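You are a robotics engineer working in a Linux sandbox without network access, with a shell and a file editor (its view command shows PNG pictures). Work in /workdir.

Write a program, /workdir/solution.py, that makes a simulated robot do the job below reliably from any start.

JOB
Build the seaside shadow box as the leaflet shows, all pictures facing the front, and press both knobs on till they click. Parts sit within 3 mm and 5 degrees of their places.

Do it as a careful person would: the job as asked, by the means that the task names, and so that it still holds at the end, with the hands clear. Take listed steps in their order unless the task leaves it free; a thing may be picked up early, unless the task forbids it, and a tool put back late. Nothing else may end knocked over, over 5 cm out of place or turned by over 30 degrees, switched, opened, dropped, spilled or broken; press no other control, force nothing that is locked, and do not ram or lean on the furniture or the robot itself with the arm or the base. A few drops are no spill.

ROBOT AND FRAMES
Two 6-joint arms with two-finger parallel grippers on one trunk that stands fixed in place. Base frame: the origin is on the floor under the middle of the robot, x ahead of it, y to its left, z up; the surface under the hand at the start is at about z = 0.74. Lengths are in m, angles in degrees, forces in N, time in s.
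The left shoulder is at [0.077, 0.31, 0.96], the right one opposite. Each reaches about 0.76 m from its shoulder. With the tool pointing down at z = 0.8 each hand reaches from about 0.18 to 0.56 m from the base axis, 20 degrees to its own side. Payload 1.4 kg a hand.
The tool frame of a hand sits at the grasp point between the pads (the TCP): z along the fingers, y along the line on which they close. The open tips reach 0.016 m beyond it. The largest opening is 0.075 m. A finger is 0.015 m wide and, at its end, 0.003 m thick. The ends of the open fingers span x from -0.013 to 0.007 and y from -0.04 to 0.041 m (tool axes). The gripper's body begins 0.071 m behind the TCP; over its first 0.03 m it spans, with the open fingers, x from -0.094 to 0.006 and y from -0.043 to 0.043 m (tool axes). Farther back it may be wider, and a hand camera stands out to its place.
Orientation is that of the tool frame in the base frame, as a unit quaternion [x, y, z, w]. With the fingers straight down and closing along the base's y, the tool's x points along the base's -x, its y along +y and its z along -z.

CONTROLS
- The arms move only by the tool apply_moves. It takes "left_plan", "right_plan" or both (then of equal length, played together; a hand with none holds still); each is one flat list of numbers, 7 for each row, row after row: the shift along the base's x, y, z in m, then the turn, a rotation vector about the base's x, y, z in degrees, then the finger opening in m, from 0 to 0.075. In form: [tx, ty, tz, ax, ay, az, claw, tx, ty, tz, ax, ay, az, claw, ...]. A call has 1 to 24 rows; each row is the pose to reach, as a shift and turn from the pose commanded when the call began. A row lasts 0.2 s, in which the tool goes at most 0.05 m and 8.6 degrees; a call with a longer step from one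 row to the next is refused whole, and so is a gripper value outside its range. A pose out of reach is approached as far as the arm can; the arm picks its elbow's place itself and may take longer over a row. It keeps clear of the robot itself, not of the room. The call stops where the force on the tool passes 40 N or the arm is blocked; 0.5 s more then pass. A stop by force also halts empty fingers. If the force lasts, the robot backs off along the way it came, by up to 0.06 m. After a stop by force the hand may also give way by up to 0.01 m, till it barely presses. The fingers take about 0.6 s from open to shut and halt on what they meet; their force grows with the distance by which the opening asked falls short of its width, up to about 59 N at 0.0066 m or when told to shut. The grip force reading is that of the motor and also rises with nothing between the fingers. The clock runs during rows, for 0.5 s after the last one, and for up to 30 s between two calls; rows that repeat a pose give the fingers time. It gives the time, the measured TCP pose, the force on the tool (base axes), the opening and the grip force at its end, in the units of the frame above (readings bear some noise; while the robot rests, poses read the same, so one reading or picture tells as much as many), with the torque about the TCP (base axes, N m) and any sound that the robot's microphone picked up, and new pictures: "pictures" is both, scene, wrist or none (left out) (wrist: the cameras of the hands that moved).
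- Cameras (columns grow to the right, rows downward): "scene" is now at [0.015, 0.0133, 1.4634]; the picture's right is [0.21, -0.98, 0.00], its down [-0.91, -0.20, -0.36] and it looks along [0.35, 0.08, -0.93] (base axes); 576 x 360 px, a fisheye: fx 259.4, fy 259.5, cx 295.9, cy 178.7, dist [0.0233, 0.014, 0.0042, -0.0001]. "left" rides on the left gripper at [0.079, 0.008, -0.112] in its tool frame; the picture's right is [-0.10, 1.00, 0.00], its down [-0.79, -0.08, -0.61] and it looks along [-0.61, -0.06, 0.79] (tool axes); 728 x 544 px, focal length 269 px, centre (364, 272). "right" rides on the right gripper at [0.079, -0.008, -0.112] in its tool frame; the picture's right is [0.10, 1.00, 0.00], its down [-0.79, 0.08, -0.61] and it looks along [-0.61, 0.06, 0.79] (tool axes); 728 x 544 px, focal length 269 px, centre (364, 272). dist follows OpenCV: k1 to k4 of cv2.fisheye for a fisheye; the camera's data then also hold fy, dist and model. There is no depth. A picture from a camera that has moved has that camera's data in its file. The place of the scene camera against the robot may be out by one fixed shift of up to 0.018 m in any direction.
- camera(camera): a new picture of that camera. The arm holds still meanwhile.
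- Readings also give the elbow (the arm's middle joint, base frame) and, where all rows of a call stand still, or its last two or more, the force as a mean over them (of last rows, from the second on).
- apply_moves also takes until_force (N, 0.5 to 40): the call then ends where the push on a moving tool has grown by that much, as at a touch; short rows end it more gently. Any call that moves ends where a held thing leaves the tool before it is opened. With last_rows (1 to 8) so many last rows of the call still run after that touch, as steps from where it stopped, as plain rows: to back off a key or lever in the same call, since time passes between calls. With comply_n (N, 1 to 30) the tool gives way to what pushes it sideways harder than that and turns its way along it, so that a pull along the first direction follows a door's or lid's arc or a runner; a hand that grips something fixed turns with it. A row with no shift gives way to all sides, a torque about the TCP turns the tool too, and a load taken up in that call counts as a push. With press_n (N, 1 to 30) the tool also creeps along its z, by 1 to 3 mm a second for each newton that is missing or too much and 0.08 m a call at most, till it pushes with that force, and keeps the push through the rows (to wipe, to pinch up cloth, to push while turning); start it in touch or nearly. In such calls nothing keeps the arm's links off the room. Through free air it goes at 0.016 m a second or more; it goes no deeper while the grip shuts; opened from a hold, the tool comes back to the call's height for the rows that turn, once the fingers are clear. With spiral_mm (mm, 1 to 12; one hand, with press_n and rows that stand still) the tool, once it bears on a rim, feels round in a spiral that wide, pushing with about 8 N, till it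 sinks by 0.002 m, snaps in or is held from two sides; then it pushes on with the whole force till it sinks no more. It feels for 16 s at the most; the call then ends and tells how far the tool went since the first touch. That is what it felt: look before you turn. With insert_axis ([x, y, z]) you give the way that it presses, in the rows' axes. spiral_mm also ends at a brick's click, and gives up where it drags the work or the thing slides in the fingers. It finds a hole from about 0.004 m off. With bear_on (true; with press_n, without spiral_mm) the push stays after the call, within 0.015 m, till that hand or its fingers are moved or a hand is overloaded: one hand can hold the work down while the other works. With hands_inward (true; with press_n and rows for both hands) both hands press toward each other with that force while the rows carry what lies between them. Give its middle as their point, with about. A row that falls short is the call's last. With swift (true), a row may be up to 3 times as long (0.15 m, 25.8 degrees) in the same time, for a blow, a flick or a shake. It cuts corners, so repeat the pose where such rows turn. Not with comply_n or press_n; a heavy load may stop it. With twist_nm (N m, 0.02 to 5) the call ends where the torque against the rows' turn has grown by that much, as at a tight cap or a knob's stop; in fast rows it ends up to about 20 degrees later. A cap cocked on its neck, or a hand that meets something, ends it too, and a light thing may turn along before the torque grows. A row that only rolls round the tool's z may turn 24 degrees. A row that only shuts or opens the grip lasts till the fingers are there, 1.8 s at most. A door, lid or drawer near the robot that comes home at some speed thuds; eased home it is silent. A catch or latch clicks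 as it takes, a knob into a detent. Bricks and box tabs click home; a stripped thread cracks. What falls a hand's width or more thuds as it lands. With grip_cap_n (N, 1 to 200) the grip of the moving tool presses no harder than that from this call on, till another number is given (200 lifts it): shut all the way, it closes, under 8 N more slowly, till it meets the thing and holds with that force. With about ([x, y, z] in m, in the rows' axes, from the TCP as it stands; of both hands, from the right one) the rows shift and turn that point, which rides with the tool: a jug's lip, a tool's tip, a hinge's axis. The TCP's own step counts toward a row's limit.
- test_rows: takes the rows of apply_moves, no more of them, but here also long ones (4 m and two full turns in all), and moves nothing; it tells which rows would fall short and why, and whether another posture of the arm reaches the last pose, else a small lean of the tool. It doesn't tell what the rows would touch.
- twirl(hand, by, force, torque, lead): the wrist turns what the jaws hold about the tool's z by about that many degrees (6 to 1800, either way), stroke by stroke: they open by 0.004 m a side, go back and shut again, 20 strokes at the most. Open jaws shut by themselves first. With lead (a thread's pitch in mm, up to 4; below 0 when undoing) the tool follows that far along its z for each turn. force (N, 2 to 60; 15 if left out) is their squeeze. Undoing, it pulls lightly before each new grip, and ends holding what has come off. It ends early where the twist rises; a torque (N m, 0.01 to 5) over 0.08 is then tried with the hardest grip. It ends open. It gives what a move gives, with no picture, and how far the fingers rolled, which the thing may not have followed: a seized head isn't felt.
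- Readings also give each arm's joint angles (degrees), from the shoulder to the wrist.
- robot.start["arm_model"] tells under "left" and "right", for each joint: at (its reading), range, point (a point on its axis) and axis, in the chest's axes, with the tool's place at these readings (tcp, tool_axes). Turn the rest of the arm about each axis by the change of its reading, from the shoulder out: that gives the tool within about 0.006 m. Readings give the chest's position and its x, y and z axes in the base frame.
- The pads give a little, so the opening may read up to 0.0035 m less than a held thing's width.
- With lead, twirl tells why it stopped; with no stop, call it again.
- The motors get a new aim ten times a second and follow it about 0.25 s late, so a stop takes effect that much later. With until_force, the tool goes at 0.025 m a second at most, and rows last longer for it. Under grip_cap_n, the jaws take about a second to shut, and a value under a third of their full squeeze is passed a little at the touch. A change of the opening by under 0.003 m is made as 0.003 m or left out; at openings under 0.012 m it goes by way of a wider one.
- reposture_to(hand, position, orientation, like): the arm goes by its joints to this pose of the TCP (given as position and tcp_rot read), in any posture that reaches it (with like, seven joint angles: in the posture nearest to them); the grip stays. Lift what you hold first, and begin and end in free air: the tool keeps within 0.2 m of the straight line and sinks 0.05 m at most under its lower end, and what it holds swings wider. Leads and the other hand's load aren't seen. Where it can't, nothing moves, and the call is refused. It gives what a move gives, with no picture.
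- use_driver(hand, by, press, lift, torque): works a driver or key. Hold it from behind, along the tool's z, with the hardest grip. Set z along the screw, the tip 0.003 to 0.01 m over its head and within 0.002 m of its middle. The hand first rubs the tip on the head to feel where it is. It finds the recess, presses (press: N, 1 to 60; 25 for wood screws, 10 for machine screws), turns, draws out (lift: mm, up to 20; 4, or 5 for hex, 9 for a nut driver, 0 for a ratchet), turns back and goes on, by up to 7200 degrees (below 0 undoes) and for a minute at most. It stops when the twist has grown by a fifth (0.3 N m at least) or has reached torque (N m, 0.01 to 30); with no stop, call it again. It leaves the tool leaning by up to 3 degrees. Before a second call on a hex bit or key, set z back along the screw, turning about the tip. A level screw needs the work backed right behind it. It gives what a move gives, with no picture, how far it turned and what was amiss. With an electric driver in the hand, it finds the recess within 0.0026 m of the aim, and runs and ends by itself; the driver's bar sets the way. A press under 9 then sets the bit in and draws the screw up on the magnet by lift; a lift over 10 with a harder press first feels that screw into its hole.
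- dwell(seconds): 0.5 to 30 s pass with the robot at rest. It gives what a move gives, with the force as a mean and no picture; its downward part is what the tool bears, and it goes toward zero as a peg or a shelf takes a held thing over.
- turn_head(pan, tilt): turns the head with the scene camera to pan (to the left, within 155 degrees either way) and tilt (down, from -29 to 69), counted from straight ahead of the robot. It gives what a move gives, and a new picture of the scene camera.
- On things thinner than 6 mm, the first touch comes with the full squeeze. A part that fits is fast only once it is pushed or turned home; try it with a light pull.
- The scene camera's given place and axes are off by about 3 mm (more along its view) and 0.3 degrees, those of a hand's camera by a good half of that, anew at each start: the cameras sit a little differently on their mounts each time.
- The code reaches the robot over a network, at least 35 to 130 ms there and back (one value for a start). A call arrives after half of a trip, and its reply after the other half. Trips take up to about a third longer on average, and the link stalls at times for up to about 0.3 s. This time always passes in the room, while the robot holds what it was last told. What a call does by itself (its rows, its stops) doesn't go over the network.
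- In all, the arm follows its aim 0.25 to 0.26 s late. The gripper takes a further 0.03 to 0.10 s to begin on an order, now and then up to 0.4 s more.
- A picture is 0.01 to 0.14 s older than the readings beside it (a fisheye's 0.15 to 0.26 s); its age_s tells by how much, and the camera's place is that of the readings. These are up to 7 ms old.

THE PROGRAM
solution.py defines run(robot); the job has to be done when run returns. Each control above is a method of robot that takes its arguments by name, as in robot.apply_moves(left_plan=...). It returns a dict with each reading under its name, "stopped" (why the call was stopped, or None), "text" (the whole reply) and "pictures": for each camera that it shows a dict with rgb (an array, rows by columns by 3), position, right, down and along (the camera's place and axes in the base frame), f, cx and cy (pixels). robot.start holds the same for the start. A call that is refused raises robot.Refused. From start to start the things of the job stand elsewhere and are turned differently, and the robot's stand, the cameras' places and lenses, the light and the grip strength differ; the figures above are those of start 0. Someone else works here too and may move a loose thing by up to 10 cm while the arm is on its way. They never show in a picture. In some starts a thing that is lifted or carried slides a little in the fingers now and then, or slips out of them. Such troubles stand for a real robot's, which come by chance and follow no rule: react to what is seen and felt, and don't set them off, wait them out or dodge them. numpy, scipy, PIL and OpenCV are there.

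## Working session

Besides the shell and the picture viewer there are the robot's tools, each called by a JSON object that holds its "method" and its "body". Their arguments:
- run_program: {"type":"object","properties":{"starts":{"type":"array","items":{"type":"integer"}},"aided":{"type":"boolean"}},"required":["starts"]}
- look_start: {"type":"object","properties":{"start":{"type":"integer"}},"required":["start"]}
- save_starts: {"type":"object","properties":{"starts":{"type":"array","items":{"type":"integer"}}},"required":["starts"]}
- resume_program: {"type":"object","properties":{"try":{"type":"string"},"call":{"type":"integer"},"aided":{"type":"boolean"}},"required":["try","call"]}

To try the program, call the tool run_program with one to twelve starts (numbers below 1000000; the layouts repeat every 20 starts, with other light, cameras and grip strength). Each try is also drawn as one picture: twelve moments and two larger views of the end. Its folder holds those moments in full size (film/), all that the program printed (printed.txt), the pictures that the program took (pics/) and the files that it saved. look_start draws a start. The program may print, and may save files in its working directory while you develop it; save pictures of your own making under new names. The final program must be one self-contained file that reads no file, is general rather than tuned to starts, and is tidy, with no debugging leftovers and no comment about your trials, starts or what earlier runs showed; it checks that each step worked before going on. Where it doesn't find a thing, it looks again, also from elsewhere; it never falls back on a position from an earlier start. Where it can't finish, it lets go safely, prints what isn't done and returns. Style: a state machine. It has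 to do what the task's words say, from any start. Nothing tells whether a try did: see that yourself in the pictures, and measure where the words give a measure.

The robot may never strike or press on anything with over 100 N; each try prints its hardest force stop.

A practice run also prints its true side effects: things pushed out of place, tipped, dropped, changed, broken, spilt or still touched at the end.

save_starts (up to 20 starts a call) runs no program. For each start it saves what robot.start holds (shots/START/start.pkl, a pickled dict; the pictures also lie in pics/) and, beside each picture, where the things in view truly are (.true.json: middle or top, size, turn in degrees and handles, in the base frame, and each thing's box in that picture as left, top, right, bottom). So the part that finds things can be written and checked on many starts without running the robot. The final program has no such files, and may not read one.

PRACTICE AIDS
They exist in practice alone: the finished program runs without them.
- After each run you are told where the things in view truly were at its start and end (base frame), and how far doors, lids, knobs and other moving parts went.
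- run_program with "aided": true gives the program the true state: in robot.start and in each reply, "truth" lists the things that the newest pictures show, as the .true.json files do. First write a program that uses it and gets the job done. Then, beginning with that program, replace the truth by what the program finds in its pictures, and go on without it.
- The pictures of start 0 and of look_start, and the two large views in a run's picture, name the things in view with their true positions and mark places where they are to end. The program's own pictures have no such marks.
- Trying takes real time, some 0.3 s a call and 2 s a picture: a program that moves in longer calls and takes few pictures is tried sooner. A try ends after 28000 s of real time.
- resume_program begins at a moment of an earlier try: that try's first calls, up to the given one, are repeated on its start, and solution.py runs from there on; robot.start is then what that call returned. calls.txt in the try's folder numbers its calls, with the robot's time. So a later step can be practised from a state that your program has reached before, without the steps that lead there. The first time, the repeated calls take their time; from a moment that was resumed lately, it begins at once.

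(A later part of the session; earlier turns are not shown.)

```bash
cd /workdir && cat src/55_view.py src/60_arm.py
```

```text
# ---------------------------------------------------------------------------
# Seeing: fitting the belief to one picture, and searching it for a thing
# ---------------------------------------------------------------------------
class Match:
    """How well a thing's edges lay on a picture: the number of points, and the share that agreed."""

    def __init__(self, agreement=()):
        self.count = len(agreement)
        self.share = float(np.mean(agreement)) if self.count else 0.0
        self.seen = self.count >= 10 and self.share >= 0.4
        self.clear = self.seen and self.share >= 0.55
        self.missing = self.count >= 20 and not self.seen


def overall(matches):
    """The share of all the matched things' points that agreed."""
    return np.average([match.share for match in matches.values()], weights=[match.count + 1e-9 for match in matches.values()])


class View:
    """One picture, the camera that took it, and a function that lists the items that may hide parts of it."""

    def __init__(self, belief, picture, camera, screens=list):
        self.belief, self.picture, self.camera, self.screens, self.fields = belief, picture, camera, screens, {}

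    def corners(self, thing):
        """Some of the thing's corners that lie in the picture, in the camera's frame."""
        lens, corners = self.picture.lens, thing.mesh.packed().corners
        points = apply(inverse(self.camera.pose()) @ thing.pose(), corners[::1 + len(corners) // 60])
        pixels = lens.project(points)
        return points[(points[:, 2] > 0.03) & (pixels >= 0).all(1) & (pixels < (lens.width, lens.height)).all(1)]

    def doubt(self, thing):
        """How many pixels the thing may be off in the picture (one standard deviation)."""
        points, moves = self.corners(thing), self.belief.slopes_from(self.camera, thing)
        if not len(points):
            return 0.0
        spread = moves @ self.belief.spread @ moves.T
        rows = [pixel_slopes(points, axis, self.picture.lens.f) for axis in np.eye(2)]
        return np.sqrt(max(((slopes @ spread) * slopes).sum(1).mean() for slopes in rows))

    def field(self, shrink):
        """The directions of the picture's edges, save where something screens it."""
        if shrink not in self.fields:
            lens, real = self.picture.level(shrink)
            hidden = (render(self.screens(), self.camera.pose(), lens, 1)[1] >= 0).astype(np.uint8)
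            self.fields[shrink] = direction_field(real) * (cv2.dilate(hidden, disc_kernel(2)) == 0)[..., None]
        return self.fields[shrink]

    def slide(self, things, move, reach, shrink):
        """Draws the things, after a move, and slides the drawing over the picture by up to reach pixels.

        Gives the best score, the shift in pixels, and the middle of the things' edges in the
        camera's frame; or None if they are not in view.
        """
        lens, camera = self.picture.level(shrink)[0], self.camera.pose()
        items = [(thing.mesh, move @ thing.pose()) for thing in things]
        window = window_round(items, camera, lens, 3)
        if window is None:
            return None
        crop = lens.cropped(*window)
        colour, owner, nearness = render(items, camera, crop)
        own = (owner >= 0).astype(np.uint8)
        template = direction_field(features(colour)) * cv2.dilate(own, disc_kernel(1))[..., None]
        weight = (template ** 2).sum(2)
        v, u = np.nonzero((weight > 0.3) & (own > 0))
        if len(u) < 8:
            return None
        r, (x0, y0, x1, y1) = int(np.ceil(reach / shrink)), window
        area = np.pad(self.field(shrink), ((r, r), (r, r), (0, 0)))[y0:y1 + 2 * r, x0:x1 + 2 * r]
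        scores = sum(cv2.matchTemplate(area[..., k:k + 3].copy(), template[..., k:k + 3].copy(), cv2.TM_CCORR)
                     for k in (0, 3))
        _, best, _, place = cv2.minMaxLoc(scores / weight.sum())
        middle = crop.rays([[u.mean(), v.mean()]])[0] / nearness[v, u].mean()
        return best, (np.array(place) - r) * float(shrink), middle

    def span(self, thing, place):
        """The thing's size in the picture, in pixels, if it were at a pose."""
        size = np.ptp(thing.mesh.packed().corners, axis=0).max()
        return size * self.picture.lens.f / gap(place, self.camera.pose())[0]

    def rough_step(self, things, axis):
        """A first step that lays the things roughly on the picture, by a turn about an axis and a shift."""
        lens, camera, place = self.picture.lens, self.camera.pose(), things[0].pose()
        moves = self.belief.slopes_from(self.camera, things[0])
        turning = axis @ camera[:3, :3] @ moves[3:]
        count = int(np.degrees(np.sqrt(turning @ self.belief.spread @ turning)))
        reach, shrink = min(3 * self.doubt(things[0]), 90), 2 if self.span(things[0], place) > 180 else 1
        best, step = -np.inf, np.zeros(len(turning))
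        for angle in np.radians(2.5) * np.arange(-count, count + 1):
            spin = pose(place[:3, 3], rotation(axis * angle)) @ shift(*-place[:3, 3])
            found = self.slide(things, spin, reach, shrink)
            if found and found[0] > best:
                best, pixels, middle = found
                before = apply(inverse(spin @ camera) @ camera, middle)
                rows = np.vstack([pixel_slopes(before, np.eye(2), lens.f) @ moves, turning])
                surprise = np.r_[(lens.project(middle) - lens.project(before))[0] + pixels, angle]
                step = self.belief.gain(rows, (0.7, 0.7, np.radians(0.7))) @ surprise
        return step

    def study(self, things, others=(), doubt=None, axis=None):
        """Fits the belief to the things' edges, the first thing being the main one. Gives each thing's Match.

        doubt is how many pixels that thing may be off, and axis the one about which it may be turned the most.
        """
        belief, matches = self.belief, {thing: Match() for thing in things}
        things = [thing for thing in things if len(self.corners(thing))]
        if not things:
            return matches
        before, prior = belief.state(), np.linalg.inv(belief.spread)
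        step, information = np.zeros(len(prior)), 0
        if doubt is None:
            doubt = self.doubt(things[0])
            if doubt > 3.5:
                step = self.rough_step(things, self.camera.pose()[:3, 2] if axis is None else axis)
        levels = [(2, 4), (1, 3), (1, 2)]
        if self.span(things[0], things[0].pose()) < 120:
            levels = [(1, 4), (1, 3), (1, 2)]
        elif doubt > 2.5:
            levels = [(4, 4), (2, 4), (2, 3), (1, 3), (1, 2)]
        for shrink, reach in levels:
            belief.restore(before)
            belief.advance(step)
            camera = self.camera.pose()
            edges = Edges(self.picture, camera, [thing.item() for thing in things],
                          [thing.item() for thing in others], self.screens(), shrink, reach)
            if not edges.count:
                continue
            maps = np.array([belief.slopes_from(self.camera, thing) for thing in things])
            blurs = [self.blur(inverse(camera) @ thing.pose()) for thing in things]
            result = edges.solve(maps, blurs, prior, step, [True] * len(things))
            if (shrink, reach) == levels[-1]:
                matches.update({thing: Match(result[2][edges.item == k]) for k, thing in enumerate(things)})
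                result = edges.solve(maps, blurs, prior, step, [matches[thing].seen for thing in things])
                information = result[1]
            step = result[0]
        belief.restore(before)
        if any(match.seen for match in matches.values()):
            belief.advance(step)
            belief.spread = np.linalg.inv(prior + information)
        return matches

    def blur(self, place):
        """The spread of a thing's pose that one picture leaves, for faults of the lens and of the model."""
        root = adjoint(place) * sigmas(0.1 + 0.25 * np.linalg.norm(place[:3, 3]) / self.picture.lens.f / MM, 0.08)
        return root @ root.T

    def on_level(self, pixels, z):
        """Where the rays through the pixels meet a height."""
        camera = self.camera.pose()
        rays = self.picture.lens.rays(pixels) @ camera[:3, :3].T
        return camera[:3, 3] + rays * ((z - camera[2, 3]) / np.minimum(rays[:, 2], -0.05))[:, None]

    def slid(self, things, guess, distance, shrink):
        """The best match of the things when the first is slid over its level from a guess: score and pose."""
        camera, lens = self.camera.pose(), self.picture.lens
        reach = min(distance * lens.f / gap(guess, camera)[0], 120)
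        found = self.slide(things, guess @ inverse(things[0].pose()), reach, shrink)
        if not found:
            return -1.0, guess
        middle = apply(camera, found[2])
        return found[0], shift(*self.on_level(lens.project(found[2]) + found[1], middle[2])[0] - middle) @ guess

    def search(self, things, guesses, distance, sigma, others=(), keep=4):
        """Seeks the first thing, with those riding on it, within a distance of the guessed poses.

        If it is found the belief takes it in. Gives its Match.
        """
        belief, thing = self.belief, things[0]
        span = self.span(thing, guesses[0]) if guesses else 0
        shrink = 4 if span > 200 else 2 if span > 50 else 1
        ranked = sorted((self.slid(things, guess, distance, shrink) for guess in guesses), key=lambda pair: -pair[0])
        ranked = sorted((self.slid(things, guess, 0.02, max(shrink // 2, 1)) for _, guess in ranked[:3 * keep]),
                        key=lambda pair: -pair[0])
        before, tried = belief.state(), []
        best = 0, Match(), before
        for _, guess in ranked:
            if len(tried) < keep and not any(within(guess, other, 0.01, 8) for other in tried):
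                tried.append(guess)
                belief.restore(before)
                belief.put(thing, None, guess, sigma)
                matches = self.study(things, others, doubt=3 if shrink > 2 else 0)
                if matches[thing].seen and overall(matches) > best[0]:
                    best = overall(matches), matches[thing], belief.state()
        belief.restore(best[2])
        return best[1]

    def red_spots(self, z, diameter):
        """The places, on a level, of red patches of about that size."""
        rgb = cv2.GaussianBlur(self.picture.rgb, (0, 0), 0.7).astype(np.float32)
        red = (rgb[..., 0] > 1.75 * rgb[..., 1] + 8) & (rgb[..., 0] > 1.6 * rgb[..., 2] + 8)
        count, _, stats, middles = cv2.connectedComponentsWithStats(red.astype(np.uint8))
        if count < 2:
            return []
        places, camera = self.on_level(middles[1:], z), self.camera.pose()
        across = diameter * self.picture.lens.f / ((places - camera[:3, 3]) @ camera[:3, 2])
        fill = stats[1:, cv2.CC_STAT_AREA] / across ** 2
        return list(places[(fill > 0.2) & (fill < 2.6)])


# ---------------------------------------------------------------------------
# Moving an arm
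# ---------------------------------------------------------------------------
class Trouble(Exception):
    """A step did not work out."""


class Obstacles:
    """The bounding boxes of some (mesh, pose) items."""
    FAR = 0.04

    def __init__(self, items):
        solids = [(inverse(T @ middle), half) for mesh, T in items for middle, half in mesh.solids]
        self.frames = np.array([frame for frame, _ in solids]).reshape(-1, 4, 4)
        self.halves = np.array([half for _, half in solids]).reshape(-1, 3)

    def distances(self, points, chosen=slice(None)):
        frames = self.frames[chosen]
        beyond = np.abs(points @ frames[:, :3, :3].transpose(0, 2, 1) + frames[:, None, :3, 3]) - self.halves[chosen, None]
        return np.linalg.norm(np.maximum(beyond, 0), axis=2) + np.minimum(beyond.max(2), 0)

    def clearance(self, T, probes):
        """The least gap, up to FAR, between the boxes and balls (x, y, z, radius) given in the frame T."""
        points = apply(T, probes[:, :3])
        low, high = points.min(0), points.max(0)
        frames = self.frames
        middles = -(frames[:, None, :3, 3] @ frames[:, :3, :3])[:, 0]
        extents = (self.halves[:, None] @ np.abs(frames[:, :3, :3]))[:, 0] + self.FAR + probes[:, 3].max()
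        near = ((middles + extents > low) & (middles - extents < high)).all(1)
        return min((self.distances(points, near) - probes[:, 3]).min(initial=self.FAR), self.FAR)


class Arm:
    """One arm. All poses that it is given are true ones, as the belief has them."""
    OFFSETS = np.radians([0.5, 0.6, 0.6, 3, 2.5, 3.5])
    SLACK = sigmas(1.2, 0.35)
    FRICTION = np.array([0.13, 0.5, 0.2, 0.15, 0.24, 0.18])
    SCATTER, LEAST_STEP = np.radians([0.1, 0.14, 0.18, 0.16, 0.12, 0.13]), 0.06
    STIFFNESS, WIDEST = np.radians([80, 80, 80, 11, 10, 10]), 0.075

    def __init__(self, robot, belief, side):
        self.robot, self.belief, self.side, self.chain = robot, belief, side, Chain(robot.start, side)
        self.outward = 1 if side == "left" else -1
        self.berth = shift(0.186, 0.48 * self.outward, 0.99) @ turn("z", 55 * self.outward) @ DOWN
        self.shoulder = belief.add(Thing("shoulder", None, None, np.eye(4)), sigmas(25, 0.05))
        self.joints = belief.add(Joints(self.chain, self.shoulder), self.OFFSETS)
        self.tool = belief.add(Thing("hand", None, self.joints, np.eye(4)), self.SLACK)
        # Whatever the joints' offsets, the position reads about right on the table ahead of the shoulder.
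        self.joints.read(shift(0.38, 0.31 * self.outward, 0.8) @ DOWN)
        belief.tell(belief.slopes(self.joints)[:3], np.zeros(3), np.full(3, 2.5 * MM))
        self.clicks = 0
        self.note(robot.start)
        self.mount = inverse(self.joints.reading) @ camera_pose(robot.start["pictures"][side])
        self.lens = hand_picture(robot.start["pictures"][side]).lens
        self.camera = belief.add(Thing("camera", None, self.tool, self.mount), sigmas(1.5, 0.2))
        self.command, self.opening = self.joints.reading, self.width
        self.friction, self.sag = self.FRICTION, np.zeros(6)

    def pose(self):
        return self.tool.pose()

    def items(self):
        return hand_items(self.pose(), self.width)

    def fingers(self):
        return Mesh().add(FINGER, shift(y=self.width / 2)).add(FINGER, MIRROR @ shift(y=self.width / 2))

    def links(self):
        """The forearm and the wrist, as rough bars."""
        bars, places = [], apply(self.shoulder.local, self.joints.places)
        for a, b in zip(places[1:5], places[2:6]):
            length = np.linalg.norm(b - a)
            axis = np.cross((0, 0, 1), b - a)
            lean = rotation(axis / (np.linalg.norm(axis) + 1e-9) * np.arccos((b - a)[2] / length))
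            bars.append((Mesh().block((-42, 42), (-42, 42), (-30, length / MM + 30), CHARCOAL), pose(a, lean)))
        return bars

    def balls(self, angles):
        """Balls (x, y, z, radius) that outline the arm from the elbow on, at these joint readings."""
        places = apply(self.shoulder.local, self.chain.forward(angles + self.joints.offsets)[1])
        spine, hand = np.vstack([np.linspace(places[2], places[3], 7), places[4:]]), hand_probes(self.opening)
        hand = np.vstack([hand[hand[:, 3] == 0][::5], hand[hand[:, 3] > 0]])
        return np.vstack([np.c_[spine, np.full(len(spine), 0.05)],
                          np.c_[apply(self.place(angles), hand[:, :3]), hand[:, 3]]])

    def holds(self, thickness):
        return self.opening == 0 and thickness - 3.6 * MM < self.width < thickness + 1.5 * MM

    def note(self, reply):
        """Takes in the readings of a reply. What was known of the arm's give fades as it moves."""
        side = self.side
        reading = pose(reply[side + "_position"], Rotation.from_quat(reply[side + "_tcp_rot"]).as_matrix())
        distance, angle = gap(reading, self.joints.reading)
        travel = distance / 0.25 + angle / 60
        share = np.exp(-travel)
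        self.tool.local = nudge(share * step_of(self.tool.local))
        self.belief.fade(self.tool, share, self.SLACK)
        self.belief.loosen(self.joints, self.OFFSETS * 0.03 * np.sqrt(travel))
        self.joints.read(reading)
        self.width = reply[side + "_width"]
        self.clicks += any(sound in reply["text"] for sound in ("snap", "click"))

    def solve(self, poses):
        """Joint readings at which the tool truly has these poses, and the degrees to spare."""
        return self.chain.solve(inverse(self.shoulder.local) @ poses @ inverse(self.tool.local), self.joints.offsets)

    def place(self, angles):
        """The tool's true pose at these joint readings."""
        return self.shoulder.local @ self.chain.forward(angles + self.joints.offsets)[0] @ self.tool.local

    def send(self, commands, opening=None, rest=1, pace=0.03, **options):
        """Plays commanded poses, with rows put between them as needed, and holds the last one for some rows."""
        self.opening = min(self.opening if opening is None else opening, self.WIDEST)
        rows = []
        for a, b in zip([self.command, *commands], commands):
            count = max(1, int(np.ceil(max(np.divide(gap(a, b), (pace, 6))))))
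            rows += [blend(a, b, (k + 1) / count) for k in range(count)]
        rows += [rows[-1] if rows else self.command] * rest
        for first in range(0, len(rows), 22):
            chunk, origin = rows[first:first + 22], self.command
            plan = [[*(T[:3, 3] - origin[:3, 3]), *np.degrees(rotation_vector(T[:3, :3] @ origin[:3, :3].T)), self.opening]
                    for T in chunk]
            reply = self.robot.apply_moves(**{self.side + "_plan": np.ravel(plan).tolist()}, **options)
            self.note(reply)
            self.command = chunk[-1]
            if reply["stopped"] or "out of reach" in reply["text"]:
                self.wait()
                self.command = self.aim(self.joints.angles)
                raise Trouble(f"the {self.side} arm was stopped: {reply['stopped'] or 'out of reach'}")

    def eased(self, path):
        """A path of joint readings with more put between them where the elbow, nearly straight, has to go slowly."""
        rows = []
        for a, b in zip([self.joints.angles, *path], path):
            rate = np.interp(min(a[2], b[2]), (30, 55), (2, 6))
            rows += list(np.linspace(a, b, 2 + int(abs(b[2] - a[2]) / rate))[1:])
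        return rows

    def drive(self, path, free=True, lead=0.0, **options):
        """Goes through joint readings, commanding each joint ahead by a lead and by what its friction holds back.

        A joint that is to stay is commanded to the middle of its friction band. In free air, the
        error that remains tells how wide the bands are and where they lie.
        """
        reached, ways, commands = self.joints.angles, np.zeros(6), []
        for angles in self.eased(path):
            moving = np.abs(angles - reached) > self.LEAST_STEP
            ways = np.where(moving, np.sign(angles - reached), ways)
            reached = np.where(moving, angles, reached)
            commands.append(self.aim(reached + lead + ways * self.friction))
        self.send(commands, **options)
        if free:
            short = np.clip(reached - self.joints.angles, -1, 1)
            self.sag = np.clip(self.sag + 0.3 * short * ((ways != 0) | (np.abs(short) > 0.3)), -2.5, 2.5)
            self.friction = np.clip(self.friction + 0.1 * np.clip(short, -0.4, 0.4) * ways,
                                    0.5 * self.FRICTION, 2 * self.FRICTION)

    def aim(self, angles):
        """The pose to command for these joint angles, given how the joints sag."""
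        return self.chain.forward(np.clip(angles + self.sag, *(self.chain.limits + (0.5, -0.5)).T))[0]

    def lead(self, points, forces):
        """The degrees by which the soft joints are deflected when the hand exerts forces at points (base frame)."""
        here = self.pose()
        force, torque = np.sum(forces, 0), np.cross(np.subtract(points, here[:3, 3]), forces).sum(0)
        return self.joints.slopes.T @ np.r_[force @ here[:3, :3], torque @ here[:3, :3]] / self.STIFFNESS

    def glide(self, poses, pace=0.01, **options):
        """Goes straight from pose to pose."""
        path = []
        for a, b in zip([self.pose(), *poses], poses):
            count = max(1, int(np.ceil(max(np.divide(gap(a, b), (pace, 4))))))
            path += [blend(a, b, (k + 1) / count) for k in range(count)]
        self.drive(self.solve(path)[0], **options)

    def rise(self, height, **options):
        self.glide([shift(z=height) @ self.pose()], **options)

    def error(self, goal, point):
        """The step that would bring a point of the tool to the goal, and that point's step for a radian of each joint.

        Both are given in level axes: along the fingers' faces, across them, and up.
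        """
        here, along = self.pose(), np.cross(goal[:3, 1], (0, 0, 1))
        along /= np.linalg.norm(along)
        axes = np.array([along, np.cross((0, 0, 1), along), (0, 0, 1)])
        step = np.r_[axes @ (apply(goal, point) - apply(here, point)), axes @ rotation_vector(goal[:3, :3] @ here[:3, :3].T)]
        return step, adjoint(inverse(pose(apply(here, point), axes.T)) @ self.joints.pose()) @ self.joints.slopes

    def step_to(self, goal, point, tolerance, **options):
        """One small move toward the goal. As each joint that moves adds some scatter, only the useful ones do."""
        step, slopes = self.error(goal, point)
        step, slopes, best = step / tolerance, slopes / tolerance[:, None], (np.inf, None)
        for used in list(itertools.product((0, 1), repeat=6))[1:]:
            change = np.linalg.lstsq(slopes * used, step, rcond=None)[0]
            change *= np.degrees(np.abs(change)) > self.LEAST_STEP
            scatter = (slopes * self.SCATTER * (change != 0)) ** 2
            cost = ((step - slopes @ change) ** 2).sum() + 0.5 * scatter.sum() + 1e3 * (not change.any())
            best = min(best, (cost, np.degrees(change)), key=by_first)
        self.drive([self.joints.angles + best[1]], **options)

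    def settle(self, goal, point, tolerance, tries=8, **options):
        """Corrects the arm until a point of the tool is within a tolerance of where it would be at the goal."""
        for _ in range(tries):
            if (np.abs(self.error(goal, point)[0]) < tolerance).all():
                return
            self.step_to(goal, point, tolerance, **options)

    def push(self, goal, point, newtons, sway=0.0):
        """Presses a point of the tool straight down, by deflecting the joints from where they would be at a goal.

        With sway, a level force meanwhile winds outward to that many newtons, which works a caught part loose.
        """
        turns = np.linspace(0, 2, 15)[:15 * (sway > 0)]
        winding = sway * (0.4 + 0.3 * turns) * np.exp(2j * np.pi * turns)
        angles, commands = self.solve(goal)[0], []
        for level in (0, 0, *winding, 0):
            lead = self.lead([apply(self.pose(), point)], [(level.real, level.imag, -newtons)])
            commands.append(self.aim(angles + lead + np.clip(lead, -self.friction, self.friction)))
        self.send(commands, rest=2, pace=0.015 if sway else 0.008)

    def tow(self, track, held, sole):
        """Slides a gripped thing along a track. The joints lead by what the friction under its sole takes."""
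        newtons = 3.5
        for first in range(0, len(track) - 1, 4):
            leg = track[first:first + 5]
            feet, ways = apply(leg[0], sole), apply(leg[-1], sole) - apply(leg[0], sole)
            unit = self.lead(feet, ways / (np.linalg.norm(ways, axis=1)[:, None] + 0.3 * MM) / len(sole))
            goals = [shift(z=-2 * MM) @ T @ held for T in leg[1:]]
            self.glide(goals, pace=0.004, free=False, lead=newtons * unit)
            short, torques = self.solve(goals[-1])[0] - self.joints.angles, unit * self.STIFFNESS
            newtons = np.clip(newtons + 0.6 * short @ torques / (unit @ torques + 0.05), 1, 8)
        self.relax()

    def relax(self):
        """Stops pushing: the joints are commanded to where they are."""
        self.drive([self.joints.angles], free=False, pace=0.008)

    def wait(self):
        self.note(self.robot.dwell(seconds=1.0))

    def jaws(self, opening):
        self.send([], opening, rest=4)

    def exits(self, end, obstacles, probes, room):
        """Clear ways up and in from a pose, each as its cost, its joint readings and the gap at its far end."""
        inward = (self.chain.points[0] - end[:3, 3]) * (1, 1, 0)
        inward /= np.linalg.norm(inward)
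        needed, found = min(obstacles.clearance(end, probes) - 1.5 * MM, room), []
        for lift, pull, power in itertools.product((0, 0.03, 0.06, 0.1, 0.15), (0, 0.04, 0.09), (2, 0.7)):
            if power < 1 and not (lift and pull):
                continue
            shares = np.linspace(0, 1, 2 + int((lift + pull) / 0.015))
            steps = np.outer(shares ** power, inward * pull) + np.outer(shares, (0, 0, lift))
            path, spare = self.solve([shift(*step) @ end for step in steps])
            path = np.clip(path, *(self.chain.limits + (1, -1)).T)
            gaps = [obstacles.clearance(self.place(angles), probes) for angles in path]
            if min(gaps) >= needed:
                stretch = np.maximum(np.minimum(spare[0], (14, 3)) - spare.min(), 0) @ (0.012, 0.06)
                cost = lift + 1.3 * pull + 10 * max(room - gaps[-1], 0) + stretch
                found.append((cost, list(path), gaps[-1] - 1.5 * MM))
        return found

    def routes(self, goal, obstacles, probes, room=0.022):
        """Clear ways to the goal, as joint readings, the shortest first. A way may rise and draw in at either end."""
        def crossing(a, b, gaps):
            ends = self.place(a), self.place(b)
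            distance, angle = gap(*ends)
            path = np.linspace(a, b, 2 + int(max(distance / 0.02, angle / 5, np.abs(b - a).max() / 5)))
            for T in map(self.place, path):
                needed = min(room, *(near + 0.1 * gap(T, end)[0] for near, end in zip(gaps, ends)))
                if obstacles.clearance(T, probes) < needed:
                    return None
            return list(path)

        pairs = itertools.product(*(self.exits(end, obstacles, probes, room) for end in (self.pose(), goal)))
        for (_, first, near), (_, last, far) in sorted(pairs, key=lambda pair: pair[0][0] + pair[1][0]):
            middle = crossing(first[-1], last[-1], (near, far))
            if middle:
                yield first[1:] + middle + last[::-1]
```

```bash
cd /workdir && cat src/65_kit.py src/70_plan.py
```

```text
# ---------------------------------------------------------------------------
# The things of the job, and the ways to hold them
# ---------------------------------------------------------------------------
PINCH = np.array([1.4 * MM, 0, FINGER_TIP])


def at(x, y, z=0.0, yaw=0.0):
    """A level pose, given in mm and degrees."""
    return shift(x * MM, y * MM, z * MM) @ turn("z", yaw)


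def grips_at(place, offsets=(0,), leans=(0,), yaws=(0, 180)):
    """Tool poses that pinch across a place's y, each with how awkward it is. The fingertips reach down to the place."""
    return [(place @ at(offset, 0, 5.2 * abs(np.sin(np.radians(lean))), yaw) @ turn("y", lean) @ DOWN @ shift(*-PINCH),
             0.09 * abs(lean) + 0.1 * abs(offset)) for offset in offsets for lean in leans for yaw in yaws]


class Part(Thing):
    """A thing to be built in.

    seat is its pose in the box, and turns are the yaws under which it looks the same. entry is how far
    above the seat it meets its socket, grooves or pins, depth how deep it stands in its holder, and short
    how far above the seat it may seem to stop when it is down.
    crowns are the grips, right at its top, for setting it upright once it stands in the box.
    """

    def __init__(self, name, mesh, side, grips, thickness, seat, entry, depth=0.0, turns=(0,), short=2.0):
        super().__init__(name, mesh, None, np.eye(4))
        self.side, self.seat, self.turns = side, seat, [turn("z", yaw) for yaw in turns]
        self.thickness, self.entry, self.depth, self.short = np.multiply((thickness, entry, depth, short), MM)
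        self.height, self.sole = mesh.packed().corners[:, 2].max(), mesh.corners[mesh.corners[:, 2] < 0.1 * MM]
        self.skin = np.pad(mesh.skin(), ((0, 0), (0, 1)))
        self.tolerance = sigmas((0.6, 0.5, 2.0), (1.0, 0.7, min(np.degrees(MM / np.ptp(self.skin[:, 0])), 2)))
        body, own = hand_probes(0), Obstacles([(mesh, np.eye(4))])
        self.grips = [(grip, cost) for grip, cost in grips if own.clearance(grip, body[body[:, 3] > 0]) > 0.012]
        self.upright, self.board, self.holder, self.crowns = depth > 0, None, None, []


IN_SLOT = sigmas((0.25, 0.2, 0.15), (1.0, 0.15, 0.3))
LOOSE = sigmas((10, 10, 6), (5, 5, 8))


class Kit:
    """Everything on the table. The parts are listed in the leaflet's order."""

    def __init__(self, belief):
        self.belief, self.parts = belief, []
        self.box, self.leaflet = self.add("box", box_mesh()), self.add("leaflet", leaflet_mesh())
        leans = (0, 15, -15, 30, -30, 45, -45)
        slots = [(holder, length, 9.5) for _, length, holder, _, _, _ in CUTOUTS.values()]
        slots += [(holder, 100, HOLDER_DEPTH) for holder in SIDE_HOLDERS]
        long_slots = [(holder, 152, HOLDER_DEPTH) for holder in (SKY_HOLDER, PANE_HOLDER)]
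        self.boards = {"left": self.add("cutout board", board_mesh(slots)),
                       "right": self.add("panel board", board_mesh(long_slots, RAILS))}

        for name, (mesh, _, holder, socket, height, offsets) in CUTOUTS.items():
            grips = grips_at(at(0, 0, height), offsets, leans[:5])
            cutout = Part(name, mesh, "left", grips, 4, at(*socket, FLOOR_TOP), SOCKET_DEPTH, 9.5)
            cutout.crowns = grips_at(at(0, 0, max(height, cutout.height / MM - 14)), offsets, leans[:5])
            self.stand(cutout, holder)
        self.cutouts = list(self.parts)
        grooves, grips = POST_TOP - FLOOR_TOP, grips_at(at(0, 0, 66), (0, 15, -15), leans, (0,))
        for name, x, holder in zip(("left side panel", "right side panel"), (-82.4, 82.4), SIDE_HOLDERS):
            seat = at(x, 0, FLOOR_TOP, 90)
            self.stand(Part(name, side_mesh(), "left", grips, 4, seat, grooves, HOLDER_DEPTH, (0, 180), 5), holder)
        grips = grips_at(at(0, 0, 67), (0, 15, -15, 35, -35), leans)
        for name, mesh, y, holder in (("sky", sky_mesh(), 56.4, SKY_HOLDER), ("pane", pane_mesh(), -56.4, PANE_HOLDER)):
            self.stand(Part(name, mesh, "right", grips, 4, at(0, y, FLOOR_TOP), grooves, HOLDER_DEPTH, short=5), holder)
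        self.pane = self.parts[-1]
        self.lid = Part("top frame", lid_mesh(), "right", grips_at(at(0, 0, 11), (0, 12, -12), leans[:5], (0,)), 14,
                        at(0, 0, POST_TOP), PIN_TOP - POST_TOP, turns=(0, 180))
        lid_top = POST_TOP + LID_THICKNESS
        grips = [(grip, awkward + height / 2) for height in (4, 8)
                 for grip, awkward in grips_at(at(0, 0, height), (0,), leans[:5], (0, 15))]
        self.knobs = [Part(name, knob_mesh(), "right", grips, 18, at(*pin, lid_top), PIN_TOP - lid_top,
                           turns=range(0, 360, 30), short=5.5) for name, pin in zip(("front knob", "back knob"), PINS)]
        self.parts += [belief.add(part, LOOSE) for part in (self.lid, *self.knobs)]
        for part in (self.lid, *self.knobs):
            part.board = self.boards["right"]
        self.unknown = [*self.boards.values(), self.box, self.leaflet, self.lid, *self.knobs]

        posts = [at(80 * x, 54 * y, POST_TOP - 16, yaw) for x, y in rectangle(-1, 1, -1, 1) for yaw in (0, 90)]
        self.handles = {self.box: [(post, 16 * MM) for post in posts],
                        self.boards["left"]: [(at(*holder, BOARD_TOP + 3), 10.7 * MM) for holder, _, _ in slots],
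                        self.boards["right"]: [(at(x, y, BOARD_TOP + 3, 90), 8 * MM) for x in RAILS for y in (-35, -85)]}

    def add(self, name, mesh):
        return self.belief.add(Thing(name, mesh, None, np.eye(4)), LOOSE)

    def stand(self, part, holder):
        part.board, part.holder = self.boards[part.side], at(*holder, BOARD_TOP)
        part.parent, part.local = part.board, part.holder
        self.parts.append(self.belief.add(part, IN_SLOT))

    def with_riders(self, thing):
        return [thing] + [part for part in self.parts if part is not thing and part.rides_on(thing)]

    def things(self):
        """The things whose places are known."""
        return [thing for thing in (self.box, *self.boards.values(), self.leaflet, *self.parts)
                if not any(thing.rides_on(other) for other in self.unknown)]

    def level(self, place):
        """The height of the surface, board or table, at a place."""
        for board in self.boards.values():
            if self.lies_on(board, place):
                return TABLE_Z + BOARD_TOP * MM
        return TABLE_Z

    def lies_on(self, board, place):
        known = board in self.boards.values() and board not in self.unknown
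        return known and np.abs(apply(inverse(board.pose()), place)[:2]).max() < 0.14

    def nearest(self, place):
        """The box or board that is nearest to a place."""
        return min((self.box, *self.boards.values()),
                   key=lambda thing: (not self.lies_on(thing, place), np.linalg.norm(thing.pose()[:3, 3] - place)))

    def loose(self):
        """The parts that lie about by themselves."""
        return [part for part in self.parts if part.parent is None and part not in self.unknown]

    def seek(self, view, thing, middle, distance):
        """Searches a picture for a thing within a distance of a place. Tells whether it was found."""
        things, upright = self.with_riders(thing), turn("z", -90)
        others = [other for other in self.things() if other not in things]
        if thing in self.knobs:
            spots = [spot for spot in view.red_spots(TABLE_Z + 0.018, 0.018)
                     if np.hypot(*(spot - middle)[:2]) < distance and not self.crowded(spot, others)]
            guesses, reach, sigma = [shift(*spot[:2], self.level(spot)) for spot in spots], 0.005, flat(4, 0.1)
        else:
            if thing is self.lid:
                yaws, z, sigma = range(0, 180, 12), TABLE_Z + 0.012, LOOSE
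            else:
                yaws, z, sigma = range(0, 360, 12) if thing is self.box else range(-15, 16, 5), TABLE_Z, flat(10, 8)
                if thing is self.box and thing not in self.unknown:
                    yaws = heading(thing.pose()) + 90 + np.arange(-48, 49, 8)
            spots = np.arange(-int(distance / 0.18), int(distance / 0.18) + 1) * 0.2
            guesses = [shift(middle[0], middle[1] + y, z) @ turn("z", yaw) @ upright for yaw in yaws for y in spots]
            reach = min(distance, 0.17)
        found = view.search(things, guesses, reach, sigma, others).seen
        if found and thing in self.unknown:
            self.unknown.remove(thing)
        return found

    def seek_unknown(self, view):
        """Searches a picture for the things whose places are unknown: the boards first, the rest from where they lie."""
        left, right = self.boards.values()
        for board, y in ((left, 0.25), (right, -0.33)):
            if board in self.unknown:
                self.seek(view, board, np.array([0.41, y, TABLE_Z]), 0.2)
        if left not in self.unknown and right not in self.unknown:
            middle, tray = (left.pose()[:3, 3] + right.pose()[:3, 3]) / 2, right.pose()[:3, 3]
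            places = {self.box: (middle, 0.2), self.leaflet: (middle + (0.2, 0, 0), 0.17), self.lid: (tray, 0.2)}
            for thing, (place, distance) in {**places, **dict.fromkeys(self.knobs, (tray, 0.3))}.items():
                if thing in self.unknown:
                    self.seek(view, thing, place, distance)
        for part in self.parts:
            if part.upright and part in self.unknown and self.box not in self.unknown:
                self.seek_plate(view, part)

    def seek_plate(self, view, part):
        """Checks whether a lost plate has stayed in its holder or has sunk into its seat."""
        before, others = self.belief.state(), self.things()
        for base, local in ((part.board, part.holder), (self.box, part.seat)):
            self.belief.put(part, base, local, IN_SLOT)
            if view.study([part], others)[part].clear:
                self.unknown.remove(part)
                return
            self.belief.restore(before)

    def crowded(self, spot, others):
        """Whether a red patch there belongs to another knob or to a cutout."""
        return any(np.hypot(*(spot - thing.pose()[:3, 3])[:2]) < (0.012 if thing in self.knobs else 0.05)
                   for thing in others if thing in self.knobs + self.cutouts)


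# ---------------------------------------------------------------------------
# Planning: grips, where the box should stand, and how to drag it there
# ---------------------------------------------------------------------------
TABLE = Mesh().block((100, 1200), (-900, 900), (640, TABLE_Z / MM), TABLE_COLOUR), np.eye(4)
TRUNK = (Mesh().block((-100, 155), (-490, 490), (700, 865), CHARCOAL).block((-60, 50), (-50, 50), (860, 1500), CHARCOAL)
         .block((0, 120), (240, 360), (860, 1020), CHARCOAL).block((0, 120), (-360, -240), (860, 1020), CHARCOAL),
         np.eye(4))
NEIGHBOURS = Mesh().block((190, 500), (-140, 200), (0, 110), WHITE)
PICK_GAP, RELEASE_GAP, BRUSH = 18 * MM, 8.5 * MM, 3 * MM


def strain(clearance, spare, least=2.0):
    """The cost of a pose with so much clearance and so many degrees to spare; infinite if they are too few."""
    feasible = (np.asarray(clearance) > 1.5 * MM) & (spare > least)
    return np.where(feasible, 0.012 / np.maximum(clearance, MM) + 20 / np.maximum(spare, 1), np.inf)


def level_poses(x, y, yaw):
    """Poses on the table for arrays of places and headings."""
    x, y, yaw = np.broadcast_arrays(x, y, yaw)
    poses = np.zeros(x.shape + (4, 4))
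    poses[..., :3, :3] = spins(np.array([0, 0, 1.0]), np.radians(yaw))
    poses[..., 3] = np.stack([x, y, np.full(x.shape, TABLE_Z), np.ones(x.shape)], -1)
    return poses


def levelled(T):
    return level_poses(T[0, 3], T[1, 3], heading(T))


def with_load(part, held):
    """Probes of the hand and of a part that it holds at a pose."""
    return np.vstack([hand_probes(part.thickness), np.c_[apply(held, part.skin[:, :3]), part.skin[:, 3]]])


def way_in(part, tool, obstacles, held):
    """The clearance on the way down to a tool pose that seats a part, and the height at which that way starts."""
    probes, hand = with_load(part, held), hand_probes(part.thickness + RELEASE_GAP)
    height = part.entry + 0.014
    while height < 0.14 and obstacles.clearance(shift(z=height) @ tool, probes) < 0.014:
        height += 0.007
    return min(obstacles.clearance(shift(z=z) @ tool, hand) for z in np.arange(0, height, 0.02)), height


def apart(first, second):
    """The least gap between two sets of balls."""
    return (np.linalg.norm(first[:, None, :3] - second[:, :3], axis=2) - first[:, 3:] - second[:, 3]).min()


def camera_ring():
    """Poses all round the origin from which a hand's camera sees it clear of the fingers, and how awkward each is."""
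    inward = pose(matrix=np.array([[0, 0, -1], [-1, 0, 0], [0, 1, 0.0]]))
    places = [turn("z", azimuth) @ turn("y", -elevation) @ shift(x=distance) @ inward for azimuth in range(0, 360, 15)
              for elevation in (25, 35, 45, 55, 65, 77) for distance in (0.22, 0.27, 0.32, 0.39)]
    aims = list(itertools.product((0, 30, -30, 60, -60), (0, 27, -27)))
    turned = [turn("z", roll) @ turn("y", pan) @ turn("x", -13 if pan else -19) for roll, pan in aims]
    return (np.array(places)[:, None] @ turned).reshape(-1, 4, 4), np.tile(np.abs(aims) @ (1 / 150, 1 / 60), len(places))


RING, RING_COSTS = camera_ring()


class Floor:
    """How far each place on the table is from the things that stand on it."""
    CELL, CORNER = 0.004, np.array([0.0, -0.9])

    def __init__(self, items, front):
        free = np.ones((450, 250), np.uint8)
        for mesh, T in items:
            corners = (apply(T, mesh.packed().corners)[:, :2] - self.CORNER) / self.CELL
            cv2.fillConvexPoly(free, cv2.convexHull(np.rint(corners).astype(np.int32)), 0)
        free[:, :int(front / self.CELL)] = 0
        inside = cv2.distanceTransform(1 - free, cv2.DIST_L2, 5)
        self.field = (cv2.distanceTransform(free, cv2.DIST_L2, 5) - inside) * self.CELL

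    def clearance(self, thing, poses):
        """The gap round the thing's footprint at each pose."""
        ring = thing.mesh.footprint()[:, :2]
        outline = np.vstack([np.linspace(a, b, 10, endpoint=False) for a, b in zip(ring, np.roll(ring, 1, 0))])
        points = outline @ np.swapaxes(poses[..., :2, :2], -1, -2) + poses[..., None, :2, 3]
        cells = np.clip(np.rint((points - self.CORNER) / self.CELL).astype(int), 0, (249, 449))
        return self.field[cells[..., 1], cells[..., 0]].min(-1)


class Planner:
    """Chooses poses that are within reach and clear of the room."""

    def __init__(self, kit, arms):
        self.kit, self.arms, self.seatings, self.homes = kit, arms, {}, {}

    def obstacles(self, arm=None, without=()):
        """What a hand has to keep clear of; with an arm given, the other arm too."""
        items = [thing.item() for thing in self.kit.things() if thing not in without] + [TABLE, TRUNK]
        if self.homes:
            items.append((NEIGHBOURS, self.homes[self.kit.boards["right"]]))
< truncated lines 273-278 >
...):
        """How near to the robot the box may come: the table's edge lies a little before the boards."""
        return max(0.18, np.mean([apply(home, (0, -0.14, 0))[0] for home in self.homes.values()]) - 0.055)

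    def floor(self, mover):
        riders = self.kit.with_riders(mover)
        items = [thing.item() for thing in self.kit.things() if thing not in riders]
        return Floor(items, self.front() if mover is self.kit.box else 0)

    def opening(self, part, tool, lift):
        """The opening that leaves the most room on both sides of the fingers, on their way up from a part."""
        obstacles = self.obstacles(without=[part])

        def tightness(extra):
            hand = hand_probes(part.thickness + extra)
            outside = min(obstacles.clearance(shift(z=z) @ tool, hand) for z in np.linspace(0, lift, 4))
            return 2 / extra + 1 / max(outside, 0.1 * MM)

        return part.thickness + min((RELEASE_GAP, 12 * MM, PICK_GAP, 24 * MM), key=tightness)

    def pick_options(self, part, least=2.0, move=np.eye(4), grips=None):
        """For each grip, the cost of taking the part (moved, if a move is given), the grip to use, and the lift."""
        arm, obstacles, options = self.arms[part.side], self.obstacles(without=[part]), []
        if part.parent is arm.tool:
            return [(0.0, inverse(part.local), 0.0)]
        shut, narrow, wide = (hand_probes(part.thickness + extra) for extra in (0, RELEASE_GAP, PICK_GAP))

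        def cost_of(tools, spare):
            """Where there is little room the fingers open less, and beside a loose part they may brush a thing."""
            inner = obstacles.clearance(tools[0], shut)
            room = min(inner, *(obstacles.clearance(tool, wide) for tool in tools))
            if room > 6 * MM:
                return strain(room, spare)
            room = min(inner, *(obstacles.clearance(tool, narrow) for tool in tools))
            return min(2 + strain(room, spare), 12 + strain(room + BRUSH * (part.parent is None), spare))

        usable = {option[0] for option in self.seating(part)} if grips is None else range(len(grips))
        for number, (grip, awkward) in enumerate(grips or part.grips):
            lift = max(part.height - apply(grip, PINCH)[2], part.depth) + 0.016
            best = np.inf, grip, lift
            for turned in part.turns * (number in usable):
                tools = [shift(z=z) @ part.pose() @ turned @ grip for z in (0, lift / 2, lift)]
                spare = arm.solve(move @ tools)[1].min()
                if spare > least:
                    best = min(best, (awkward + cost_of(tools, spare), turned @ grip, lift), key=by_first)
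            options.append(best)
        return options

    def pick_costs(self, part, least=2.0, move=np.eye(4)):
        return np.array([cost for cost, _, _ in self.pick_options(part, least, move)])

    def seating(self, part):
        """For each grip and turn of the part: its number, the tool's poses in the box (down and up), and the clearance.

        A part in the hand has just the one grip, which may brush what is round it.
        """
        held = part.parent is self.arms[part.side].tool
        if held or part not in self.seatings:
            earlier = self.kit.parts[:self.kit.parts.index(part)]
            obstacles = Obstacles([(self.kit.box.mesh, np.eye(4))] + [(other.mesh, other.seat) for other in earlier])
            grips, options = [inverse(part.local)] if held else [grip for grip, _ in part.grips], []
            for (number, grip), turned in itertools.product(enumerate(grips), part.turns):
                tool = part.seat @ turned @ grip
                clearance, height = way_in(part, tool, obstacles, inverse(grip))
                if clearance + BRUSH * held > 1.5 * MM:
                    options.append((number, np.array([tool, shift(z=height) @ tool]), clearance + BRUSH * held))
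            if held:
                return options
            self.seatings[part] = options
        return self.seatings[part]

    def build_costs(self, part, picks, boxes, least):
        """The cost of building the part in, for each grip (rows) and each pose of the box (columns)."""
        costs = np.full((len(picks), len(boxes)), np.inf)
        options = sorted(self.seating(part), key=lambda option: picks[option[0]] + 0.012 / option[2])
        for number, tools, clearance in options[:48]:
            if np.isfinite(picks[number]):
                spare = self.arms[part.side].solve(boxes[:, None] @ tools)[1].min(1)
                costs[number] = np.minimum(costs[number], picks[number] + strain(clearance, spare, least))
        return costs

    def seat_option(self, part, held, brush=0.0):
        """The cost, the seat in the box and the height to start from, for a part held at a pose in the hand."""
        arm, obstacles, best = self.arms[part.side], self.obstacles(without=[part]), (np.inf, part.seat, 0)
        for turned in part.turns:
            tool = self.kit.box.pose() @ part.seat @ turned @ inverse(held)
            if arm.solve(tool)[1] > 1:
                clearance, height = way_in(part, tool, obstacles, held)
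                cost = strain(clearance + brush, arm.solve([tool, shift(z=height) @ tool])[1].min(), 1)
                best = min(best, (cost, part.seat @ turned, height), key=by_first)
        return best

    def grip_for(self, part):
        """The best (grip, lift) with which the part can be both taken and built in as things stand, or None."""
        options = self.pick_options(part)
        costs = self.build_costs(part, [cost for cost, _, _ in options], self.kit.box.pose()[None], 3)[:, 0]
        for brush, number in itertools.product((0, BRUSH), np.argsort(costs)[:min(np.isfinite(costs).sum(), 16)]):
            _, grip, lift = options[number]
            if np.isfinite(self.seat_option(part, inverse(grip), brush)[0]):
                return grip, lift
        return None

    def box_goal(self, parts, inertia=None):
        """A new pose of the box at which as many as can be of the next parts go in with ease, or None.

        With inertia the present pose competes too, by that much cheaper, and None is given if it wins.
        """
        box, here = self.kit.box, self.kit.box.pose()
        middle = np.mean([home[1, 3] for home in self.homes.values()])
        x, y, yaw = (values.ravel() for values in np.meshgrid(
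            self.front() + np.arange(0.07, 0.27, 0.01), middle + np.arange(-0.16, 0.17, 0.02), np.arange(0, 360, 7.5)))
        boxes = level_poses(x, y, yaw)
        room, behind = self.floor(box).clearance(box, boxes), Floor([self.kit.leaflet.item()], 0).clearance(box, boxes)
        effort = np.abs(wrap(yaw - heading(here))) / 60 + 8 * np.hypot(x - here[0, 3], y - here[1, 3])
        free = (room > 0.012) & (behind > 0.035) & (effort > 0.1)
        boxes, total = boxes[free], (effort + 0.06 / np.clip(room, MM, 0.05))[free]
        least = np.full(len(boxes), 4.5)
        if inertia is not None:
            boxes, total, least = np.vstack([boxes, [here]]), np.r_[total, -inertia], np.r_[least, 3]
        for part in parts:
            picks = self.pick_costs(part)
            if np.isinf(picks.min()):
                picks = [3 * awkward for _, awkward in part.grips]
            costs = self.build_costs(part, picks, boxes, least).min(0)
            served = np.isfinite(costs)
            if not served.any():
                if part is parts[0]:
                    return None
                break
            boxes, total, least = boxes[served], (total + 0.4 * costs)[served], least[served]
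        goal = boxes[total.argmin()]
        return None if np.array_equal(goal, here) else goal

    def board_goal(self, board, parts):
        """The nearest pose of a board at which its next part, and if can be the rest, are in easy reach; or None."""
        parts = [part for part in parts if part is parts[0] or part.parent is board]
        room = 0.1 + apply(inverse(self.homes[board]), board.pose()[:3, 3])[1]
        if self.kit.lies_on(board, parts[0].pose()[:3, 3]):
            for wanted, least, pull in itertools.product((parts, parts[:1]), (11, 7), np.arange(0.02, room, 0.01)):
                goal = board.pose() @ shift(y=-pull)
                move = goal @ inverse(board.pose())
                if all(np.isfinite(self.pick_costs(part, least, move).min()) for part in wanted):
                    return goal
        return None

    def track(self, thing, goal):
        """Level poses along which the thing slides to a goal with room around it."""
        start, floor = thing.pose(), self.floor(thing)
        a, b, arc = start[:2, 3], goal[:2, 3], wrap(heading(goal) - heading(start))
        offsets = np.stack(np.meshgrid(*[np.arange(-0.12, 0.121, 0.02)] * 2), -1).reshape(-1, 2)
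        vias, shares, best = (a + b) / 2 + offsets, np.linspace(0, 3, 37), (np.inf, None)
        ends = floor.clearance(thing, np.array([start, goal]))
        needed = np.minimum(0.025, np.minimum(ends[0] + 0.015 * shares, ends[1] + 0.015 * shares[::-1]) - 0.004)
        pull = np.interp(shares, range(4), (0, 1, 1, 0))[:, None]
        places = np.where(shares[:, None] < 1.5, a, b) * (1 - pull) + vias[:, None] * pull
        for first, second in ((0.5, 0.5), (0.25, 0.75), (0, 1), (0, 0.5), (0.5, 1), (0, 0), (1, 1)):
            yaws = heading(start) + arc * np.interp(shares, range(4), (0, first, second, 1))
            poses = level_poses(places[..., 0], places[..., 1], yaws)
            costs = (np.linalg.norm(vias - a, axis=1) + np.linalg.norm(vias - b, axis=1) + 0.1 * np.hypot(*offsets.T)
                     + 20 * np.maximum(needed - floor.clearance(thing, poses), 0).max(1))
            best = min(best, (costs.min(), poses[costs.argmin()]), key=by_first)
        return best[1]

    def haul(self, thing, track):
        """How to drag a thing along as much of a track as can be: arm, grip, thickness, and number of poses."""
        free = [arm for arm in self.arms.values() if arm.opening > 0]
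        riders = self.kit.with_riders(thing)
        holds = [(place, thickness, None, 0) for place, thickness in self.kit.handles[thing]]
        holds += [(part.local @ at(x, 0, 70), part.thickness, part, 4) for part in riders[1:]
                  if part.depth == HOLDER_DEPTH * MM for x in (0, 22, -22)]
        if self.kit.lid in riders and thing is self.kit.box:
            holds.append((self.kit.lid.local @ at(0, 0, 15), self.kit.lid.thickness, self.kit.lid, 8))
        room, best = self.obstacles(without=riders), (np.inf, None)
        for place, thickness, rider, extra in holds:
            own, hand = Obstacles([other.item() for other in riders if other is not rider]), hand_probes(thickness + PICK_GAP)
            for (grip, awkward), arm in itertools.product(grips_at(place, leans=(0, 20, -20)), free):
                angles, spare = arm.solve(track @ grip)
                spare = np.minimum.accumulate(np.minimum(spare, arm.solve(shift(z=0.035) @ track @ grip)[1]))
                smooth = np.cumprod(np.abs(np.diff(angles, axis=0, prepend=angles[:1])).max(1) < 60) > 0
                count = int(((spare > 3) & smooth).sum())
                if count > 3 and 2 * (len(track) - count) < best[0]:
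                    clearance = min([own.clearance(shift(z=z) @ thing.pose() @ grip, hand) for z in (0, 0.02)]
                                    + [room.clearance(T @ grip, hand) - 0.004 for T in track[:count:4]])
                    cost = 2 * (len(track) - count) + extra + awkward + strain(clearance, spare[count - 1])
                    best = min(best, (cost, (arm, grip, thickness, count)), key=by_first)
        return best[1]

    def viewpoints(self, arm, point, costs, company):
        """Tool poses, the best first, from which a hand's camera sees a point and its arm keeps off some balls.

        costs tells how much each place of the camera's ring is disliked.
        """
        tools = shift(*point) @ RING @ inverse(arm.camera.local)
        angles, spare = arm.solve(tools)
        costs = np.where(spare > 6, costs + RING_COSTS + 4 / np.maximum(spare, 6), np.inf)
        sights = point + np.linspace(0.2, 0.9, 8)[:, None, None] * RING[:, :3, 3]
        hidden = Obstacles([TRUNK]).distances(sights.reshape(-1, 3)).min(0).reshape(len(sights), -1).min(0) < 0.025
        costs, obstacles, hand, used = costs + 3 * hidden, self.obstacles(), hand_probes(arm.opening), set()
        for k in np.argsort(costs)[:np.isfinite(costs).sum()]:
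            place = tuple(RING[k, :3, 3].round(3))
            if place not in used and obstacles.clearance(tools[k], hand) > 0.035:
                if apart(arm.balls(angles[k]), company) > 0.06:
                    used.add(place)
                    yield tools[k]

    def overlooks(self, arm, place, distance=0.32, steepness=0.9):
        """Tool poses from which a hand's camera looks down on a place, from about a distance and a sine of elevation."""
        distances = np.linalg.norm(RING[:, :3, 3], axis=1)
        costs = np.abs(distances - distance) / 0.05 + np.abs(RING[:, 2, 3] / distances - steepness) / 0.1
        other = next(other for other in self.arms.values() if other is not arm)
        return self.viewpoints(arm, np.add(place, (0, 0, 0.03)), costs, other.balls(other.joints.angles))

    def lookouts(self, arm, holder, part, seated):
        """Tool poses, the best first, from which a free hand's camera sees the face of a plate in the other hand.

        It is to be seen where it is, and also with the holder's tool at the pose that seats it.
        """
        tools = holder.pose(), seated
        company = np.vstack([holder.balls(angles) for angles in holder.solve(tools)[0]])
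        scenery = [thing.item() for thing in self.kit.things() if thing is not part] + holder.links() + [TRUNK]
        point = np.mean([apply(tool @ part.local, (0, 0, part.height / 2)) for tool in tools], 0)
        places = RING[:, :3, 3]
        facing = -places @ part.pose()[:3, 1] / (places ** 2).sum(1)
        costs = -2 * np.maximum(facing, -0.8 * facing) - 4 * np.minimum(arm.outward * places[:, 1], 0.05)

        def merit(tool):
            camera, areas = tool @ arm.camera.local, []
            for held in tools:
                items = [(part.mesh, held @ part.local), *hand_items(held, holder.width), *hand_items(tool, arm.width)]
                areas.append((render(items + scenery, camera, arm.lens.scaled(0.4), 1)[1] == 0).sum())
            return (areas[0] + 0.5 * areas[1]) * (1 if (camera[:3, 3] - point) @ part.pose()[:3, 1] < 0 else 0.7)

        found = [(merit(tool), tool) for tool in itertools.islice(self.viewpoints(arm, point, costs, company), 8)]
        if apart(arm.balls(arm.joints.angles), company) > 0.05:
            found.append((1.4 * merit(arm.pose()), arm.pose()))
        return [tool for merit, tool in sorted(found, key=lambda pair: -pair[0]) if merit > 0]
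```

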